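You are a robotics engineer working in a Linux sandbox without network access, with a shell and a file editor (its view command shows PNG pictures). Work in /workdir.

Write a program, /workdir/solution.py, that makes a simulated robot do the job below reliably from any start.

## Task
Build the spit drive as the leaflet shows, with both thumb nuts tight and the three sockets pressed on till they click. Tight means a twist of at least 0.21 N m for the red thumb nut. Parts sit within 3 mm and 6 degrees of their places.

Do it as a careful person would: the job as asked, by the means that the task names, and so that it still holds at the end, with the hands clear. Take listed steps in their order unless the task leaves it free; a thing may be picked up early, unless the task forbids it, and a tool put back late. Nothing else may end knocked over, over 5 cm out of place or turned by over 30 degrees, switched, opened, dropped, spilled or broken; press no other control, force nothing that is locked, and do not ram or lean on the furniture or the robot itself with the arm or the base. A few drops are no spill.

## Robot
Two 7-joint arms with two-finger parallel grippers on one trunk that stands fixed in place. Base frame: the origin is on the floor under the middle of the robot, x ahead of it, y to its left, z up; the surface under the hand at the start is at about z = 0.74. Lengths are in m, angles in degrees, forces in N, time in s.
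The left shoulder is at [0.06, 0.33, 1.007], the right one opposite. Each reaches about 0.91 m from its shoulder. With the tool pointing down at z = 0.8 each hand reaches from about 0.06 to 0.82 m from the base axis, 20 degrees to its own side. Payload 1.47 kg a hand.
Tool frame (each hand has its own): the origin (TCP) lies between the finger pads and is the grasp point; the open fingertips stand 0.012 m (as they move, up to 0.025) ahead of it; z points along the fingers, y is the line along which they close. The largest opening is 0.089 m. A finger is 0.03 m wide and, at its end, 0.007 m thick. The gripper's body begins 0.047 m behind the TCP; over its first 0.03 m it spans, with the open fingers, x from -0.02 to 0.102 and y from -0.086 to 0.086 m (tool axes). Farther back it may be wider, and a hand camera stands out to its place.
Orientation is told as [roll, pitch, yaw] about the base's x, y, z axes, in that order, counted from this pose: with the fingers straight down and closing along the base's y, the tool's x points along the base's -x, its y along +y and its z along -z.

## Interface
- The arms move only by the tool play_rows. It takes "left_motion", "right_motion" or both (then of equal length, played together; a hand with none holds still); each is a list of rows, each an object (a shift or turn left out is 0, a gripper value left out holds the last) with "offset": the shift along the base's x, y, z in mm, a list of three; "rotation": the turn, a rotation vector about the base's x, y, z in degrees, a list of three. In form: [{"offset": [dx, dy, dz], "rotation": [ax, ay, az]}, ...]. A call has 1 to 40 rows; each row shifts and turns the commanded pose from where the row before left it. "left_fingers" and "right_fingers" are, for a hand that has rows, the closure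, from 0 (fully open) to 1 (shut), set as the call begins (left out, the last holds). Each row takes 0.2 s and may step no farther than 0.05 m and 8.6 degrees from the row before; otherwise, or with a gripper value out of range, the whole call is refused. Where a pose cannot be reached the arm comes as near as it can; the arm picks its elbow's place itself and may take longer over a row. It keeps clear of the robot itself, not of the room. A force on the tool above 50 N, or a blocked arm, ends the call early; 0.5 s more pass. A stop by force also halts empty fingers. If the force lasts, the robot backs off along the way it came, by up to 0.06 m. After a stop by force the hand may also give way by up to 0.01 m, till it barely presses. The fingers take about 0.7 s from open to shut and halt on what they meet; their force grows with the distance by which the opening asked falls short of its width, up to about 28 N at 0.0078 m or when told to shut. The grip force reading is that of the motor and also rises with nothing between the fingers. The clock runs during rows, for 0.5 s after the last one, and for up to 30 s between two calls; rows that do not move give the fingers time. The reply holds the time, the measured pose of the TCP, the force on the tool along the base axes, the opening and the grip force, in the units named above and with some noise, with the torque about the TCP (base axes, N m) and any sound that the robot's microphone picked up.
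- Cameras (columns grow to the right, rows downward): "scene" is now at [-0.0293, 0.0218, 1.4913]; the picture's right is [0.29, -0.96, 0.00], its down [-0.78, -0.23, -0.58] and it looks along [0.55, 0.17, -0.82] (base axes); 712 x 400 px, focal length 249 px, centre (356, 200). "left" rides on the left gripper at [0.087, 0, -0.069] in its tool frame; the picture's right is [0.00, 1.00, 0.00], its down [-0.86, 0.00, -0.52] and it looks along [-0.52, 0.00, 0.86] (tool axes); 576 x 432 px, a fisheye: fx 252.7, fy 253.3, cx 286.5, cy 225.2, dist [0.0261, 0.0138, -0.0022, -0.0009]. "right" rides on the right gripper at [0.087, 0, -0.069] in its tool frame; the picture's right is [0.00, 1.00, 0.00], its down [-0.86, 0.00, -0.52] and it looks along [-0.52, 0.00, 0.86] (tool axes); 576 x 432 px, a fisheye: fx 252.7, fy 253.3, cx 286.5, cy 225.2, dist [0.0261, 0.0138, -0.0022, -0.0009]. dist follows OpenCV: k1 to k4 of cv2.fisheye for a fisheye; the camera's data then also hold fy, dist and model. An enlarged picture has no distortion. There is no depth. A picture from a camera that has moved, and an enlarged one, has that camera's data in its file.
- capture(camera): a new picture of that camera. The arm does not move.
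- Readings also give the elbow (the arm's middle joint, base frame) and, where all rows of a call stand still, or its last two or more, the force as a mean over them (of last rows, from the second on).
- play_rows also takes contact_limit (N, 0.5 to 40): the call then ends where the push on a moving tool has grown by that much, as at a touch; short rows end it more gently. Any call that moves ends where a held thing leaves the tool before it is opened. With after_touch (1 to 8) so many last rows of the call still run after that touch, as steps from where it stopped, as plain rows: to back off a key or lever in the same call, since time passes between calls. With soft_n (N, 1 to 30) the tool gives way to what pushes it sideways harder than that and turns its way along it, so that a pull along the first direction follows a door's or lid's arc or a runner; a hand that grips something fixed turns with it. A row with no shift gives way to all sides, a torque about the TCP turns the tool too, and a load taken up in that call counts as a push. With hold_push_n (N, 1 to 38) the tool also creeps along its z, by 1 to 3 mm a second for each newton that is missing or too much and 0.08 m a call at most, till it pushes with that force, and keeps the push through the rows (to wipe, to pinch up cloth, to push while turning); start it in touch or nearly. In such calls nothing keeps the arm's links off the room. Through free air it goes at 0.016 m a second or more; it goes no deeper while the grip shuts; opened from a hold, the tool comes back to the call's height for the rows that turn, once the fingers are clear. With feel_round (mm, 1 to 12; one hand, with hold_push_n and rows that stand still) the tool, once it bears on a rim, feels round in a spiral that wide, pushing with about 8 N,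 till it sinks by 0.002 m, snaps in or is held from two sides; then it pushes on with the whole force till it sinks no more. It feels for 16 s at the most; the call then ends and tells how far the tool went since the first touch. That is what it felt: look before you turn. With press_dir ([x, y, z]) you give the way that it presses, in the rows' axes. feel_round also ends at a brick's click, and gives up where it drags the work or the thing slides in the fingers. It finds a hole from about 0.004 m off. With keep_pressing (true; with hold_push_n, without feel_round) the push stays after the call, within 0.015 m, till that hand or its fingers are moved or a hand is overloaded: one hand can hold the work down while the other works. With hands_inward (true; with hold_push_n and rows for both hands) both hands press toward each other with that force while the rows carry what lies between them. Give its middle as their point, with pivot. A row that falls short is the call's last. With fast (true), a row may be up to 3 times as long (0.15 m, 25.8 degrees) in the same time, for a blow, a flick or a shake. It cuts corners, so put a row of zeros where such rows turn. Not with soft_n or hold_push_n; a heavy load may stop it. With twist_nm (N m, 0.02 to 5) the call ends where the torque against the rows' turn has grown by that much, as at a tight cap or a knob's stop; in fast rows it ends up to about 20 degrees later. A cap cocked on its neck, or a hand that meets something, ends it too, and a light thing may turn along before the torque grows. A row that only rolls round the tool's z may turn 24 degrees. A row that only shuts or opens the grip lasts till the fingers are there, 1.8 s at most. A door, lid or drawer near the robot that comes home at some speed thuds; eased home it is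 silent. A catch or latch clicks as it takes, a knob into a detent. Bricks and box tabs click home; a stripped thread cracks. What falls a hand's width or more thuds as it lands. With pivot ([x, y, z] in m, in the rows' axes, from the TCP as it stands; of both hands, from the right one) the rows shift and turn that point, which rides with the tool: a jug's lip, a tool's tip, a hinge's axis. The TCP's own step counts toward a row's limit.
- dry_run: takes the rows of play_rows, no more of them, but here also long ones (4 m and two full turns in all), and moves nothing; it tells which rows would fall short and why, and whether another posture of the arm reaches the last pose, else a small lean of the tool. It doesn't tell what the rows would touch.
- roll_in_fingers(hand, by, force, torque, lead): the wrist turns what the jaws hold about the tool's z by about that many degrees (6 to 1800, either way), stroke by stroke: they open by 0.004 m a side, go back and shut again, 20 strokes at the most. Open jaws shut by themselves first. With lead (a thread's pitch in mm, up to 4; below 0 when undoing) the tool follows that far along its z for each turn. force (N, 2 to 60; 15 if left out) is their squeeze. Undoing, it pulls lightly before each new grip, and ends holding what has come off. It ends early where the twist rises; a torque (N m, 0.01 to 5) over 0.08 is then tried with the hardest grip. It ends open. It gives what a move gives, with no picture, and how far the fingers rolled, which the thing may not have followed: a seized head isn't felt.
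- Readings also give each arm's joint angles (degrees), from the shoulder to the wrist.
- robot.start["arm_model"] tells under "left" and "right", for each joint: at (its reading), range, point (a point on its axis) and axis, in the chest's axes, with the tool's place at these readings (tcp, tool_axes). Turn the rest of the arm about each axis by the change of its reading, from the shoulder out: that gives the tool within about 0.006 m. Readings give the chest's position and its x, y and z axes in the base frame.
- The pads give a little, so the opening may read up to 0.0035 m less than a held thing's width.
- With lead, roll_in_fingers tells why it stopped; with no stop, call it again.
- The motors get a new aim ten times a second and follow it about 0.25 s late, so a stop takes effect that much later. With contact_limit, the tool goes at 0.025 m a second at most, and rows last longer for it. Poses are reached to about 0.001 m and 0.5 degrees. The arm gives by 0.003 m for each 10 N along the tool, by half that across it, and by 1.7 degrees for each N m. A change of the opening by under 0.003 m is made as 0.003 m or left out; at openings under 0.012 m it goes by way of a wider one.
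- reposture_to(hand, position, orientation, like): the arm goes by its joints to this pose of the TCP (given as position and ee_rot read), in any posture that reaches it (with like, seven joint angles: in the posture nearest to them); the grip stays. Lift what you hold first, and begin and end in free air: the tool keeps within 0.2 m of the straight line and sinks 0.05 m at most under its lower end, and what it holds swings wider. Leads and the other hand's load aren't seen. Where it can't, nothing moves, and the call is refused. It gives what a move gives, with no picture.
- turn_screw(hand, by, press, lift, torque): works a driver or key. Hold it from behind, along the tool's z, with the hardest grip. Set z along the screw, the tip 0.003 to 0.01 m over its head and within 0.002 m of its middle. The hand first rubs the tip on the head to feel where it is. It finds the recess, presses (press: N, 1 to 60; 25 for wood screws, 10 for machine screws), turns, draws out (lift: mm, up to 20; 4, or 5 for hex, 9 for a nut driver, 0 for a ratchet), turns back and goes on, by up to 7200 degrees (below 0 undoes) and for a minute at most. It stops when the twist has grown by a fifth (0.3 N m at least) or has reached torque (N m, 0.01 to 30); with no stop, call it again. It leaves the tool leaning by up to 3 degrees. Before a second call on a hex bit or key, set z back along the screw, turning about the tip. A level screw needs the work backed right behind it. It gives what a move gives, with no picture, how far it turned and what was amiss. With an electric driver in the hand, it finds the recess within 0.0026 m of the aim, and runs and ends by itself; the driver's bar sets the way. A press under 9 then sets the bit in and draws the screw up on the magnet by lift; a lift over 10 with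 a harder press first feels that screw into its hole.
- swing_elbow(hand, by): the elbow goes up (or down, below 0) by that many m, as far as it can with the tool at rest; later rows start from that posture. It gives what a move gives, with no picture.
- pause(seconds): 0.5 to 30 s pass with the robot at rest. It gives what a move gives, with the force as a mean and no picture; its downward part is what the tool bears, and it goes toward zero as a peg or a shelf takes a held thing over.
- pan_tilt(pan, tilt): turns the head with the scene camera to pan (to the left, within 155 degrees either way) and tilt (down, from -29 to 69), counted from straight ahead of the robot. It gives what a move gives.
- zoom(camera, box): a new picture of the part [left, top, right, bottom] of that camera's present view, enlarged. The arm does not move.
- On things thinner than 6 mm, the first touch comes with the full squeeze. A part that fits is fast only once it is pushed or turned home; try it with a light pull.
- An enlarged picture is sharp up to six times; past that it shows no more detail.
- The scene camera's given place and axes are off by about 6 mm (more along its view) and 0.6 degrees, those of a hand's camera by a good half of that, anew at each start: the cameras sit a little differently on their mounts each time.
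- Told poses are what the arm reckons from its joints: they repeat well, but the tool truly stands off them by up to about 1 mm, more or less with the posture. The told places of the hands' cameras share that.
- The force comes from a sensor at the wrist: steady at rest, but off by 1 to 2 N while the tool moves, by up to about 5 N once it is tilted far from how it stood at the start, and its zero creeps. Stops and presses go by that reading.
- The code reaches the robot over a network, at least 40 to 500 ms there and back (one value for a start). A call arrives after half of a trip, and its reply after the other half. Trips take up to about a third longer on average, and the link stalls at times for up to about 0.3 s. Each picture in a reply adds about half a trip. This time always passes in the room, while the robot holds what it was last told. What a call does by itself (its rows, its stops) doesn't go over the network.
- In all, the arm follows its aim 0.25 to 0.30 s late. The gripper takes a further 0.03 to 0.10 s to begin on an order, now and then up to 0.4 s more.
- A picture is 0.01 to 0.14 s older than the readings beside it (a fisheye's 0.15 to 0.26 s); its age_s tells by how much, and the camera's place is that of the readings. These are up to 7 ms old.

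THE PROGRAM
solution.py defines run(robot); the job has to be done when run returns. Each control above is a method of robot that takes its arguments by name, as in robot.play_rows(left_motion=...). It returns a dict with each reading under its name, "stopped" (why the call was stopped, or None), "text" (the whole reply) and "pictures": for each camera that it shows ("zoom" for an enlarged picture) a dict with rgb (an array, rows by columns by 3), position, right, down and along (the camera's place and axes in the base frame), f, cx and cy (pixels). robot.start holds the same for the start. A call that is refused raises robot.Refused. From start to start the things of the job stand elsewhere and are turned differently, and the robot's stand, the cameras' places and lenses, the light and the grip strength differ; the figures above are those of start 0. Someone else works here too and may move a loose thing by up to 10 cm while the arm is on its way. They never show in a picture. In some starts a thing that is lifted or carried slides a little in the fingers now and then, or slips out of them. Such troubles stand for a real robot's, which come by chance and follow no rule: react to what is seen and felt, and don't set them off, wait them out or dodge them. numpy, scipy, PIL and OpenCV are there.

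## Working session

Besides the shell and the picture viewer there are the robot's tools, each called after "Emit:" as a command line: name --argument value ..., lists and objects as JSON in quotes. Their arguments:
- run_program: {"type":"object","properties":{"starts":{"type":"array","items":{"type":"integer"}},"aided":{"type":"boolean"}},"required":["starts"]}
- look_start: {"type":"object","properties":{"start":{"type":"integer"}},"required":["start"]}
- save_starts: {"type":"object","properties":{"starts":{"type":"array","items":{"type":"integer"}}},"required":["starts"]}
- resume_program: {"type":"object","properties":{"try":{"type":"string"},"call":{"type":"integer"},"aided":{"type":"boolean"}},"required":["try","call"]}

Start 0 reads:
clock: 0.0
left_position: [0.3628, 0.148, 1.1056]
left_ee_rot: [0.0, 0.0, 0.0]
left_force: [0.0, 0.0, 0.0]
left_moment: [0.0, 0.0, 0.0]
left_opening: 0.0888
left_finger_force: 0.1
left_joint angles: [62.7, -26.5, -23.7, 117.0, -10.4, 87.6, -138.4]
left_elbow: [0.0388, 0.4181, 1.291]
right_position: [0.4424, -0.1363, 1.0425]
right_ee_rot: [0.0, 0.0, 0.0]
right_force: [0.0, 0.0, 0.0]
right_moment: [0.0, 0.0, 0.0]
right_opening: 0.0888
right_finger_force: 0.0
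right_joint angles: [59.6, -11.4, -29.7, 115.0, -5.8, 75.0, -148.1]
right_elbow: [0.076, -0.3549, 1.3031]
chest position: [0.0002, 0.0001, 1.007]
chest axes: [[1.0, -0.0002, 0.0], [0.0002, 1.0, 0.0], [0.0, 0.0, 1.0]]
head pan, tilt: [16.7, 54.6]
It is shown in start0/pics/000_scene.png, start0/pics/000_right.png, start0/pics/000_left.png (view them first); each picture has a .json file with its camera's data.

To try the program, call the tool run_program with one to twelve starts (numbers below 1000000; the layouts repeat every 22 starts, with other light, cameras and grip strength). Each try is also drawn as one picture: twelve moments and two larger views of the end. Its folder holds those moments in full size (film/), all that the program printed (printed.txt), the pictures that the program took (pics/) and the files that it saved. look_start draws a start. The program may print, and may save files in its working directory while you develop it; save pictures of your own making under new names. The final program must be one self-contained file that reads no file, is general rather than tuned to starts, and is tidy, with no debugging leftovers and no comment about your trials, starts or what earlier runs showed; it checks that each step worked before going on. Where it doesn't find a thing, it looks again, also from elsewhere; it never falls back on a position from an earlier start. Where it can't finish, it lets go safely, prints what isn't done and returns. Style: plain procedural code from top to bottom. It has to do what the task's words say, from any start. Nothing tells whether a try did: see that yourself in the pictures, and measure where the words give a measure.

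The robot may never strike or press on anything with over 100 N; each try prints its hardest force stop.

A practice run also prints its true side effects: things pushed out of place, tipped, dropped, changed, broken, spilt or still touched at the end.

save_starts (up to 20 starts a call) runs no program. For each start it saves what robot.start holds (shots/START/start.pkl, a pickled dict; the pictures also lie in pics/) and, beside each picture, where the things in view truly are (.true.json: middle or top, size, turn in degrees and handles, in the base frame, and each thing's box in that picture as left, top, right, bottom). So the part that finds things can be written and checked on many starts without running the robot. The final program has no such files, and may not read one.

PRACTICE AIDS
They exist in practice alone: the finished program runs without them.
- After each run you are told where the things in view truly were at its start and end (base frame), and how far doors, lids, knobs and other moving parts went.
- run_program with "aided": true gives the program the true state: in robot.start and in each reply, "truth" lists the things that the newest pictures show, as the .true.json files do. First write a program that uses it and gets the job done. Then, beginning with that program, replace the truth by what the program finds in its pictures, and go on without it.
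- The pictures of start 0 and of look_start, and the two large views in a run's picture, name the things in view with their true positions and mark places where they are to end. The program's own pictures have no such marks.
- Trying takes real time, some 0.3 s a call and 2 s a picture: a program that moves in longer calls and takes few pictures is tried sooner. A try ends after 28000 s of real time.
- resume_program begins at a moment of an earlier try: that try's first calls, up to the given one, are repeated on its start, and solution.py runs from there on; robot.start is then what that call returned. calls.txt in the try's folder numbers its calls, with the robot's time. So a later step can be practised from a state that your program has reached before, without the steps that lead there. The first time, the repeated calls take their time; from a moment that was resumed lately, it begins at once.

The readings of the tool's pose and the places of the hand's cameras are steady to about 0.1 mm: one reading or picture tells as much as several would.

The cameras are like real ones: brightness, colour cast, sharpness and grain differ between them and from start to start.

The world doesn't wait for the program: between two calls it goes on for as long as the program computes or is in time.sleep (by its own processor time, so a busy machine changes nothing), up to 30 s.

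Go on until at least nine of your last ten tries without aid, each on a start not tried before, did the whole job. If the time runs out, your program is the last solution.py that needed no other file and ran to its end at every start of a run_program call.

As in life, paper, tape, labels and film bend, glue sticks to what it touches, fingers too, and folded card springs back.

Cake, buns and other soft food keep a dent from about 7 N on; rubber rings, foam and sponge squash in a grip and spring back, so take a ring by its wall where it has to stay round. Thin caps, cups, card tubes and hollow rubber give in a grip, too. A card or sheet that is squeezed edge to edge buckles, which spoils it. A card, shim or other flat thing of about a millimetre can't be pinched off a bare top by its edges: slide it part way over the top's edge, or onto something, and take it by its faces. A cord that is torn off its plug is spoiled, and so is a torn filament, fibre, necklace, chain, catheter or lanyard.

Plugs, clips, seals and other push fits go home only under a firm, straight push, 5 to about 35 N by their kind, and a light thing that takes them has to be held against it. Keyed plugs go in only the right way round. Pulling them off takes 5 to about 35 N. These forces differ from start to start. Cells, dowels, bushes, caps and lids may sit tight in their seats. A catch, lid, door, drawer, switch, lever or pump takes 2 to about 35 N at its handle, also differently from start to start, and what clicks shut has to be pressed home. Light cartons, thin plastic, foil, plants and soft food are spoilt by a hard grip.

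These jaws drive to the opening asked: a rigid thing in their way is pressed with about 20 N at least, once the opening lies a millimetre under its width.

```bash
cd /workdir; ls -laR . | head -50; cat start0/pics/*.json; nproc; free -g; python3 --version
```

```text
.:
total 16
drwxr-xr-x  4 agent agent 4096 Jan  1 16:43 .
drwxr-xr-x 22 root  root  4096 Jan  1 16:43 ..
drwxr-xr-x  2 agent agent 4096 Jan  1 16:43 pics
drwxr-xr-x  3 agent agent 4096 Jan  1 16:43 start0

./pics:
total 8
drwxr-xr-x 2 agent agent 4096 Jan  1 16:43 .
drwxr-xr-x 4 agent agent 4096 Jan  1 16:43 ..

./start0:
total 12
drwxr-xr-x 3 agent agent 4096 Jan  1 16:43 .
drwxr-xr-x 4 agent agent 4096 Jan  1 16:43 ..
drwxr-xr-x 2 agent agent 4096 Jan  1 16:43 pics

./start0/pics:
total 1156
drwxr-xr-x 2 agent agent   4096 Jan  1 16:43 .
drwxr-xr-x 3 agent agent   4096 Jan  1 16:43 ..
-rw-r--r-- 1 agent agent    274 Jan  1  1970 000_left.json
-rw-r--r-- 1 agent agent 379604 Jan  1  1970 000_left.png
-rw-r--r-- 1 agent agent    274 Jan  1  1970 000_right.json
-rw-r--r-- 1 agent agent 326283 Jan  1  1970 000_right.png
-rw-r--r-- 1 agent agent    197 Jan  1  1970 000_scene.json
-rw-r--r-- 1 agent agent 453934 Jan  1  1970 000_scene.png
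{"position": [0.2757, 0.1489, 1.1759], "right": [0.0024, 1.0, -0.0005], "down": [0.8568, -0.0018, 0.5156], "along": [0.5156, -0.0016, -0.8568], "f": 252.7, "cx": 286.5, "cy": 225.2, "fy": 253.3, "dist": [0.0261, 0.0138, -0.0022, -0.0009], "model": "fisheye", "age_s": 0.239}{"position": [0.3547, -0.1361, 1.113], "right": [0.0028, 1.0, -0.0004], "down": [0.8567, -0.0021, 0.5157], "along": [0.5157, -0.0018, -0.8567], "f": 252.7, "cx": 286.5, "cy": 225.2, "fy": 253.3, "dist": [0.0261, 0.0138, -0.0022, -0.0009], "model": "fisheye", "age_s": 0.211}{"position": [-0.0293, 0.0218, 1.4913], "right": [0.2867, -0.958, 0.0], "down": [-0.781, -0.2337, -0.5792], "along": [0.5549, 0.1661, -0.8152], "f": 249.3, "cx": 356.0, "cy": 200.0, "age_s": 0.021}2
               total        used        free      shared  buff/cache   available
Mem:               3           0           3           0           0           3
Swap:              0           0           0
Python 3.13.15
```

View /workdir/start0/pics/000_scene.png

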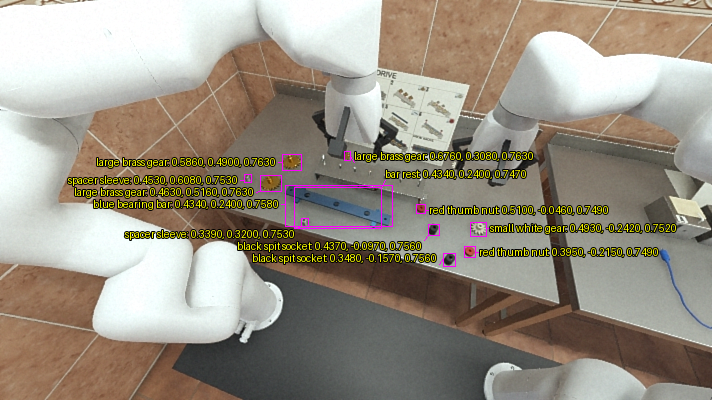

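View /workdir/start0/pics/000_right.png

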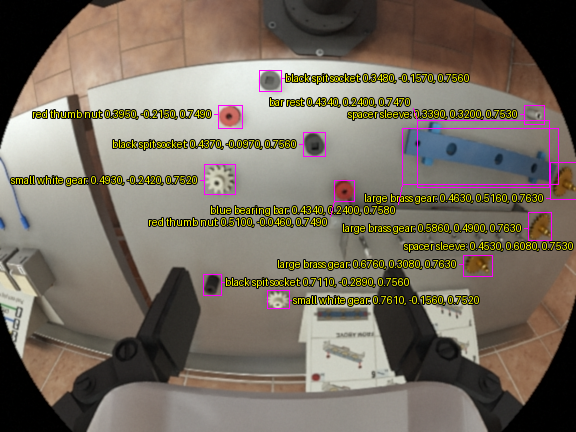

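View /workdir/start0/pics/000_left.png

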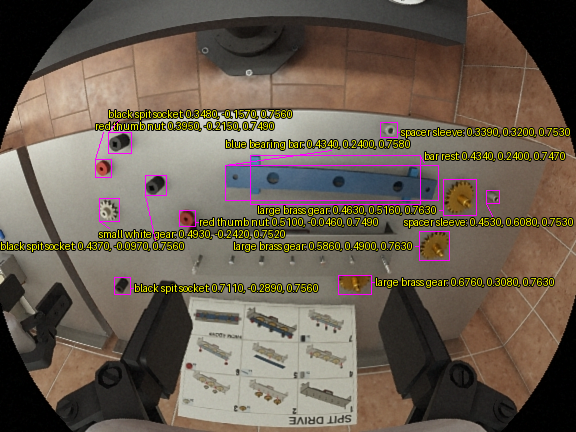

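Emit:
save_starts --starts '[0,1,2,3,4,5,6,7,8,9,10,11,12,13,14,15,16,17,18,19]'

```text
shots/0: start.pkl, pics/000_scene.true.json, pics/000_right.true.json, pics/000_left.true.json
shots/1: start.pkl, pics/000_scene.true.json, pics/000_right.true.json, pics/000_left.true.json
shots/2: start.pkl, pics/000_scene.true.json, pics/000_right.true.json, pics/000_left.true.json
shots/3: start.pkl, pics/000_scene.true.json, pics/000_right.true.json, pics/000_left.true.json
shots/4: start.pkl, pics/000_scene.true.json, pics/000_right.true.json, pics/000_left.true.json
shots/5: start.pkl, pics/000_scene.true.json, pics/000_right.true.json, pics/000_left.true.json
shots/6: start.pkl, pics/000_scene.true.json, pics/000_right.true.json, pics/000_left.true.json
shots/7: start.pkl, pics/000_scene.true.json, pics/000_right.true.json, pics/000_left.true.json
shots/8: start.pkl, pics/000_scene.true.json, pics/000_right.true.json, pics/000_left.true.json
shots/9: start.pkl, pics/000_scene.true.json, pics/000_right.true.json, pics/000_left.true.json
shots/10: start.pkl, pics/000_scene.true.json, pics/000_right.true.json, pics/000_left.true.json
shots/11: start.pkl, pics/000_scene.true.json, pics/000_right.true.json, pics/000_left.true.json
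shots/12: start.pkl, pics/000_scene.true.json, pics/000_right.true.json, pics/000_left.true.json
shots/13: start.pkl, pics/000_scene.true.json, pics/000_right.true.json, pics/000_left.true.json
shots/14: start.pkl, pics/000_scene.true.json, pics/000_right.true.json, pics/000_left.true.json
shots/15: start.pkl, pics/000_scene.true.json, pics/000_right.true.json, pics/000_left.true.json
shots/16: start.pkl, pics/000_scene.true.json, pics/000_right.true.json, pics/000_left.true.json
shots/17: start.pkl, pics/000_scene.true.json, pics/000_right.true.json, pics/000_left.true.json
shots/18: start.pkl, pics/000_scene.true.json, pics/000_right.true.json, pics/000_left.true.json
shots/19: start.pkl, pics/000_scene.true.json, pics/000_right.true.json, pics/000_left.true.json
```

Emit:
look_start --start 1

```text
clock: 0.0
left_position: [0.4436, 0.1326, 1.0432]
left_ee_rot: [0.0, 0.0, 0.0]
left_force: [0.0, 0.0, 0.0]
left_moment: [0.0, 0.0, 0.0]
left_opening: 0.0889
left_finger_force: 0.1
left_joint angles: [52.7, -10.2, -23.3, 114.5, -4.2, 75.0, -149.2]
left_elbow: [0.0739, 0.346, 1.3042]
right_position: [0.3977, -0.2363, 1.1053]
right_ee_rot: [-0.1, 0.1, 0.0]
right_force: [0.0, 0.0, 0.0]
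right_moment: [0.0, 0.0, 0.0]
right_opening: 0.0889
right_finger_force: 0.1
right_joint angles: [77.5, -37.3, -42.0, 116.2, -24.0, 93.2, -139.4]
right_elbow: [0.062, -0.4812, 1.2639]
chest position: [0.0001, -0.0, 1.007]
chest axes: [[1.0, -0.0002, 0.0], [0.0002, 1.0, 0.0], [0.0, 0.0, 1.0]]
head pan, tilt: [1.9, 55.0]
pictures: runs/002_start1/pics/000_scene.png, runs/002_start1/pics/000_right.png, runs/002_start1/pics/000_left.png
```

```bash
cd /workdir; ls -R shots/0 runs; cat shots/0/pics/000_left.true.json; echo; cat shots/0/pics/000_scene.true.json; python3 -c "
import pickle
s=pickle.load(open('shots/0/start.pkl','rb'))
for k,v in s.items():
    if k=='pictures':
        for c,p in v.items(): print(c,{a:(b.shape if a=='rgb' else b) for a,b in p.items()})
    else: print(k,repr(v))
"
```

```text
runs:
002_start1

runs/002_start1:
pics

runs/002_start1/pics:
000_left.json
000_left.png
000_right.json
000_right.png
000_scene.json
000_scene.png

shots/0:
pics
start.pkl

shots/0/pics:
000_left.json
000_left.png
000_left.true.json
000_right.json
000_right.png
000_right.true.json
000_scene.json
000_scene.png
000_scene.true.json
{"time_s": 0.0, "things": [{"name": "large brass gear", "centre": [0.676, 0.308, 0.763], "size": [0.076, 0.076, 0.046], "yaw": 22.0, "tilt": 0, "foot_top_z": [0.74, 0.786], "box": [338, 275, 371, 294]}, {"name": "large brass gear", "centre": [0.586, 0.49, 0.763], "size": [0.076, 0.076, 0.046], "yaw": -28.0, "tilt": 0, "foot_top_z": [0.74, 0.786], "box": [419, 231, 449, 260]}, {"name": "large brass gear", "centre": [0.463, 0.516, 0.763], "size": [0.076, 0.076, 0.046], "yaw": 135.0, "tilt": 0, "foot_top_z": [0.74, 0.786], "box": [443, 179, 476, 215]}, {"name": "small white gear", "centre": [0.761, -0.156, 0.752], "size": [0.048, 0.048, 0.024], "yaw":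 71.0, "tilt": 0, "foot_top_z": [0.74, 0.764]}, {"name": "spacer sleeve", "centre": [0.453, 0.608, 0.753], "size": [0.019, 0.019, 0.026], "yaw": 97.0, "tilt": 0, "foot_top_z": [0.74, 0.766], "box": [486, 190, 499, 203]}, {"name": "small white gear", "centre": [0.493, -0.242, 0.752], "size": [0.048, 0.048, 0.024], "yaw": -52.0, "tilt": 0, "foot_top_z": [0.74, 0.764], "box": [99, 198, 119, 221]}, {"name": "spacer sleeve", "centre": [0.339, 0.32, 0.753], "size": [0.019, 0.019, 0.026], "yaw": -162.0, "tilt": 0, "foot_top_z": [0.74, 0.766], "box": [380, 122, 397, 137]}, {"name": "blue bearing bar", "centre": [0.434, 0.24, 0.758], "size": [0.39, 0.04, 0.008], "yaw": -93.0, "tilt": 0, "foot_top_z": [0.754, 0.762], "box": [225, 165, 438, 200]}, {"name": "red thumb nut", "centre": [0.395, -0.215, 0.749], "size": [0.03, 0.03, 0.019], "yaw": 168.0, "tilt": 0, "foot_top_z": [0.74, 0.759], "box": [95, 159, 111, 177]}, {"name": "red thumb nut", "centre": [0.51, -0.046, 0.749], "size": [0.03, 0.03, 0.019], "yaw": -60.0, "tilt": 0, "foot_top_z": [0.74, 0.759], "box": [179, 210, 195, 226]}, {"name": "black spit socket", "centre": [0.348, -0.157, 0.756], "size": [0.027, 0.027, 0.032], "yaw": -149.0, "tilt": 0, "foot_top_z": [0.74, 0.772], "box": [108, 132, 131, 153]}, {"name": "black spit socket", "centre": [0.437, -0.097, 0.756], "size": [0.027, 0.027, 0.032], "yaw": 139.0, "tilt": 0, "foot_top_z": [0.74, 0.772], "box": [145, 175, 166, 195]}, {"name": "black spit socket", "centre": [0.711, -0.289, 0.756], "size": [0.027, 0.027, 0.032], "yaw": 67.0, "tilt": 0, "foot_top_z": [0.74, 0.772], "box": [114, 277, 130, 294]}, {"name": "bar rest", "centre": [0.434, 0.24, 0.747], "size": [0.306, 0.07, 0.014], "yaw": -93.0, "tilt": 0, "foot_top_z": [0.74, 0.754], "box": [250, 155, 420, 204]}]}
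{"time_s": 0.0, "things": [{"name": "large brass gear", "centre": [0.676, 0.308, 0.763], "size": [0.076, 0.076, 0.046], "yaw": 22.0, "tilt": 0, "foot_top_z": [0.74, 0.786], "box": [344, 151, 350, 160]}, {"name": "large brass gear", "centre": [0.586, 0.49, 0.763], "size": [0.076, 0.076, 0.046], "yaw": -28.0, "tilt": 0, "foot_top_z": [0.74, 0.786], "box": [282, 154, 301, 170]}, {"name": "large brass gear", "centre": [0.463, 0.516, 0.763], "size": [0.076, 0.076, 0.046], "yaw": 135.0, "tilt": 0, "foot_top_z": [0.74, 0.786], "box": [260, 175, 281, 191]}, {"name": "small white gear", "centre": [0.761, -0.156, 0.752], "size": [0.048, 0.048, 0.024], "yaw": 71.0, "tilt": 0, "foot_top_z": [0.74, 0.764]}, {"name": "spacer sleeve", "centre": [0.453, 0.608, 0.753], "size": [0.019, 0.019, 0.026], "yaw": 97.0, "tilt": 0, "foot_top_z": [0.74, 0.766], "box": [244, 174, 251, 182]}, {"name": "small white gear", "centre": [0.493, -0.242, 0.752], "size": [0.048, 0.048, 0.024], "yaw": -52.0, "tilt": 0, "foot_top_z": [0.74, 0.764], "box": [470, 222, 486, 236]}, {"name": "spacer sleeve", "centre": [0.339, 0.32, 0.753], "size": [0.019, 0.019, 0.026], "yaw": -162.0, "tilt": 0, "foot_top_z": [0.74, 0.766], "box": [301, 218, 308, 226]}, {"name": "blue bearing bar", "centre": [0.434, 0.24, 0.758], "size": [0.39, 0.04, 0.008], "yaw": -93.0, "tilt": 0, "foot_top_z": [0.754, 0.762], "box": [285, 185, 392, 226]}, {"name": "red thumb nut", "centre": [0.395, -0.215, 0.749], "size": [0.03, 0.03, 0.019], "yaw": 168.0, "tilt": 0, "foot_top_z": [0.74, 0.759], "box": [464, 246, 475, 257]}, {"name": "red thumb nut", "centre": [0.51, -0.046, 0.749], "size": [0.03, 0.03, 0.019], "yaw": -60.0, "tilt": 0, "foot_top_z": [0.74, 0.759], "box": [416, 204, 425, 213]}, {"name": "black spit socket", "centre": [0.348, -0.157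, 0.756], "size": [0.027, 0.027, 0.032], "yaw": -149.0, "tilt": 0, "foot_top_z": [0.74, 0.772], "box": [443, 253, 455, 266]}, {"name": "black spit socket", "centre": [0.437, -0.097, 0.756], "size": [0.027, 0.027, 0.032], "yaw": 139.0, "tilt": 0, "foot_top_z": [0.74, 0.772], "box": [428, 224, 439, 235]}, {"name": "black spit socket", "centre": [0.711, -0.289, 0.756], "size": [0.027, 0.027, 0.032], "yaw": 67.0, "tilt": 0, "foot_top_z": [0.74, 0.772]}, {"name": "bar rest", "centre": [0.434, 0.24, 0.747], "size": [0.306, 0.07, 0.014], "yaw": -93.0, "tilt": 0, "foot_top_z": [0.74, 0.754], "box": [294, 187, 381, 228]}]}stopped None
text 'clock: 0.0\nleft_position: [0.3628, 0.148, 1.1056]\nleft_ee_rot: [0.0, 0.0, 0.0]\nleft_force: [0.0, 0.0, 0.0]\nleft_moment: [0.0, 0.0, 0.0]\nleft_opening: 0.0888\nleft_finger_force: 0.1\nleft_joint angles: [62.7, -26.5, -23.7, 117.0, -10.4, 87.6, -138.4]\nleft_elbow: [0.0388, 0.4181, 1.291]\nright_position: [0.4424, -0.1363, 1.0425]\nright_ee_rot: [0.0, 0.0, 0.0]\nright_force: [0.0, 0.0, 0.0]\nright_moment: [0.0, 0.0, 0.0]\nright_opening: 0.0888\nright_finger_force: 0.0\nright_joint angles: [59.6, -11.4, -29.7, 115.0, -5.8, 75.0, -148.1]\nright_elbow: [0.076, -0.3549, 1.3031]\nchest position: [0.0002, 0.0001, 1.007]\nchest axes: [[1.0, -0.0002, 0.0], [0.0002, 1.0, 0.0], [0.0, 0.0, 1.0]]\nhead pan, tilt: [16.7, 54.6]'
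clock 0.0
left_position [0.3628, 0.148, 1.1056]
left_ee_rot [0.0, 0.0, 0.0]
left_force [0.0, 0.0, 0.0]
left_moment [0.0, 0.0, 0.0]
left_opening 0.0888
left_finger_force 0.1
left_joint angles [62.7, -26.5, -23.7, 117.0, -10.4, 87.6, -138.4]
left_elbow [0.0388, 0.4181, 1.291]
right_position [0.4424, -0.1363, 1.0425]
right_ee_rot [0.0, 0.0, 0.0]
right_force [0.0, 0.0, 0.0]
right_moment [0.0, 0.0, 0.0]
right_opening 0.0888
right_finger_force 0.0
right_joint angles [59.6, -11.4, -29.7, 115.0, -5.8, 75.0, -148.1]
right_elbow [0.076, -0.3549, 1.3031]
chest position [0.0002, 0.0001, 1.007]
chest axes [[1.0, -0.0002, 0.0], [0.0002, 1.0, 0.0], [0.0, 0.0, 1.0]]
head pan, tilt [16.7, 54.6]
scene {'position': array([-0.0293,  0.0218,  1.4913]), 'right': array([ 0.2867, -0.958 ,  0.    ]), 'down': array([-0.781 , -0.2337, -0.5792]), 'along': array([ 0.5549,  0.1661, -0.8152]), 'f': 249.3, 'cx': 356.0, 'cy': 200.0, 'age_s': 0.021, 'rgb': (400, 712, 3)}
right {'position': array([ 0.3547, -0.1361,  1.113 ]), 'right': array([ 2.8e-03,  1.0e+00, -4.0e-04]), 'down': array([ 0.8567, -0.0021,  0.5157]), 'along': array([ 0.5157, -0.0018, -0.8567]), 'f': 252.7, 'cx': 286.5, 'cy': 225.2, 'fy': 253.3, 'dist': array([ 0.0261,  0.0138, -0.0022, -0.0009]), 'model': 'fisheye', 'age_s': 0.211, 'rgb': (432, 576, 3)}
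left {'position': array([0.2757, 0.1489, 1.1759]), 'right': array([ 2.4e-03,  1.0e+00, -5.0e-04]), 'down': array([ 0.8568, -0.0018,  0.5156]), 'along': array([ 0.5156, -0.0016, -0.8568]), 'f': 252.7, 'cx': 286.5, 'cy': 225.2, 'fy': 253.3, 'dist': array([ 0.0261,  0.0138, -0.0022, -0.0009]), 'model': 'fisheye', 'age_s': 0.239, 'rgb': (432, 576, 3)}
arm_model {'left': {'at': [62.69, -26.54, -23.75, 117.05, -10.39, 87.55, -138.36], 'range': [[-175.0, 175.0], [-116.0, 118.0], [-175.0, 175.0], [-3.0, 181.0], [-175.0, 175.0], [-95.0, 178.0], [-175.0, 175.0]], 'point': [[0.06, 0.33, 0.0], [0.06, 0.33, 0.0], [-0.0001, 0.4463, 0.2621], [0.0385, 0.4178, 0.2836], [0.3058, 0.1987, 0.3452], [0.3058, 0.1987, 0.3452], [0.3626, 0.1482, 0.2482]], 'axis': [[0.0, 0.0, -1.0], [0.8886, 0.4587, 0.0], [0.205, -0.397, -0.8946], [0.648, 0.74, -0.1799], [-0.7465, 0.664, 0.0426], [0.6646, 0.7472, 0.0002], [-0.0002, 0.0, 1.0]], 'slides': [False, False, False, False, False, False, False], 'tcp': [0.3627, 0.1482, 0.0984], 'tool_axes': [[-1.0, 0.0003, -0.0002], [0.0003, 1.0, 0.0], [0.0002, 0.0, -1.0]]}, 'right': {'at': [59.56, -11.43, -29.73, 114.99, -5.83, 75.03, -148.13], 'range': [[-175.0, 175.0], [-116.0, 118.0], [-175.0, 175.0], [-3.0, 181.0], [-175.0, 175.0], [-95.0, 178.0], [-175.0, 175.0]], 'point': [[0.06, -0.33, 0.0], [0.06, -0.33, 0.0], [0.0306, -0.3801, 0.2872], [0.0757, -0.3547, 0.2962], [0.3779, -0.1764, 0.2823], [0.3779, -0.1764, 0.2823], [0.4424, -0.1363, 0.1854]], 'axis': [[0.0, 0.0, 1.0], [-0.8621, 0.5067, 0.0], [-0.1004, -0.1708, 0.9802], [-0.5025, 0.859, 0.0983], [0.8208, 0.5096, -0.258], [-0.5275, 0.8496, 0.0001], [0.0002, 0.0003, -1.0]], 'slides': [False, False, False, False, False, False, False], 'tcp': [0.4425, -0.1362, 0.0356], 'tool_axes': [[-1.0, 0.0006, -0.0002], [0.0006, 1.0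, 0.0003], [0.0002, 0.0003, -1.0]]}}
```

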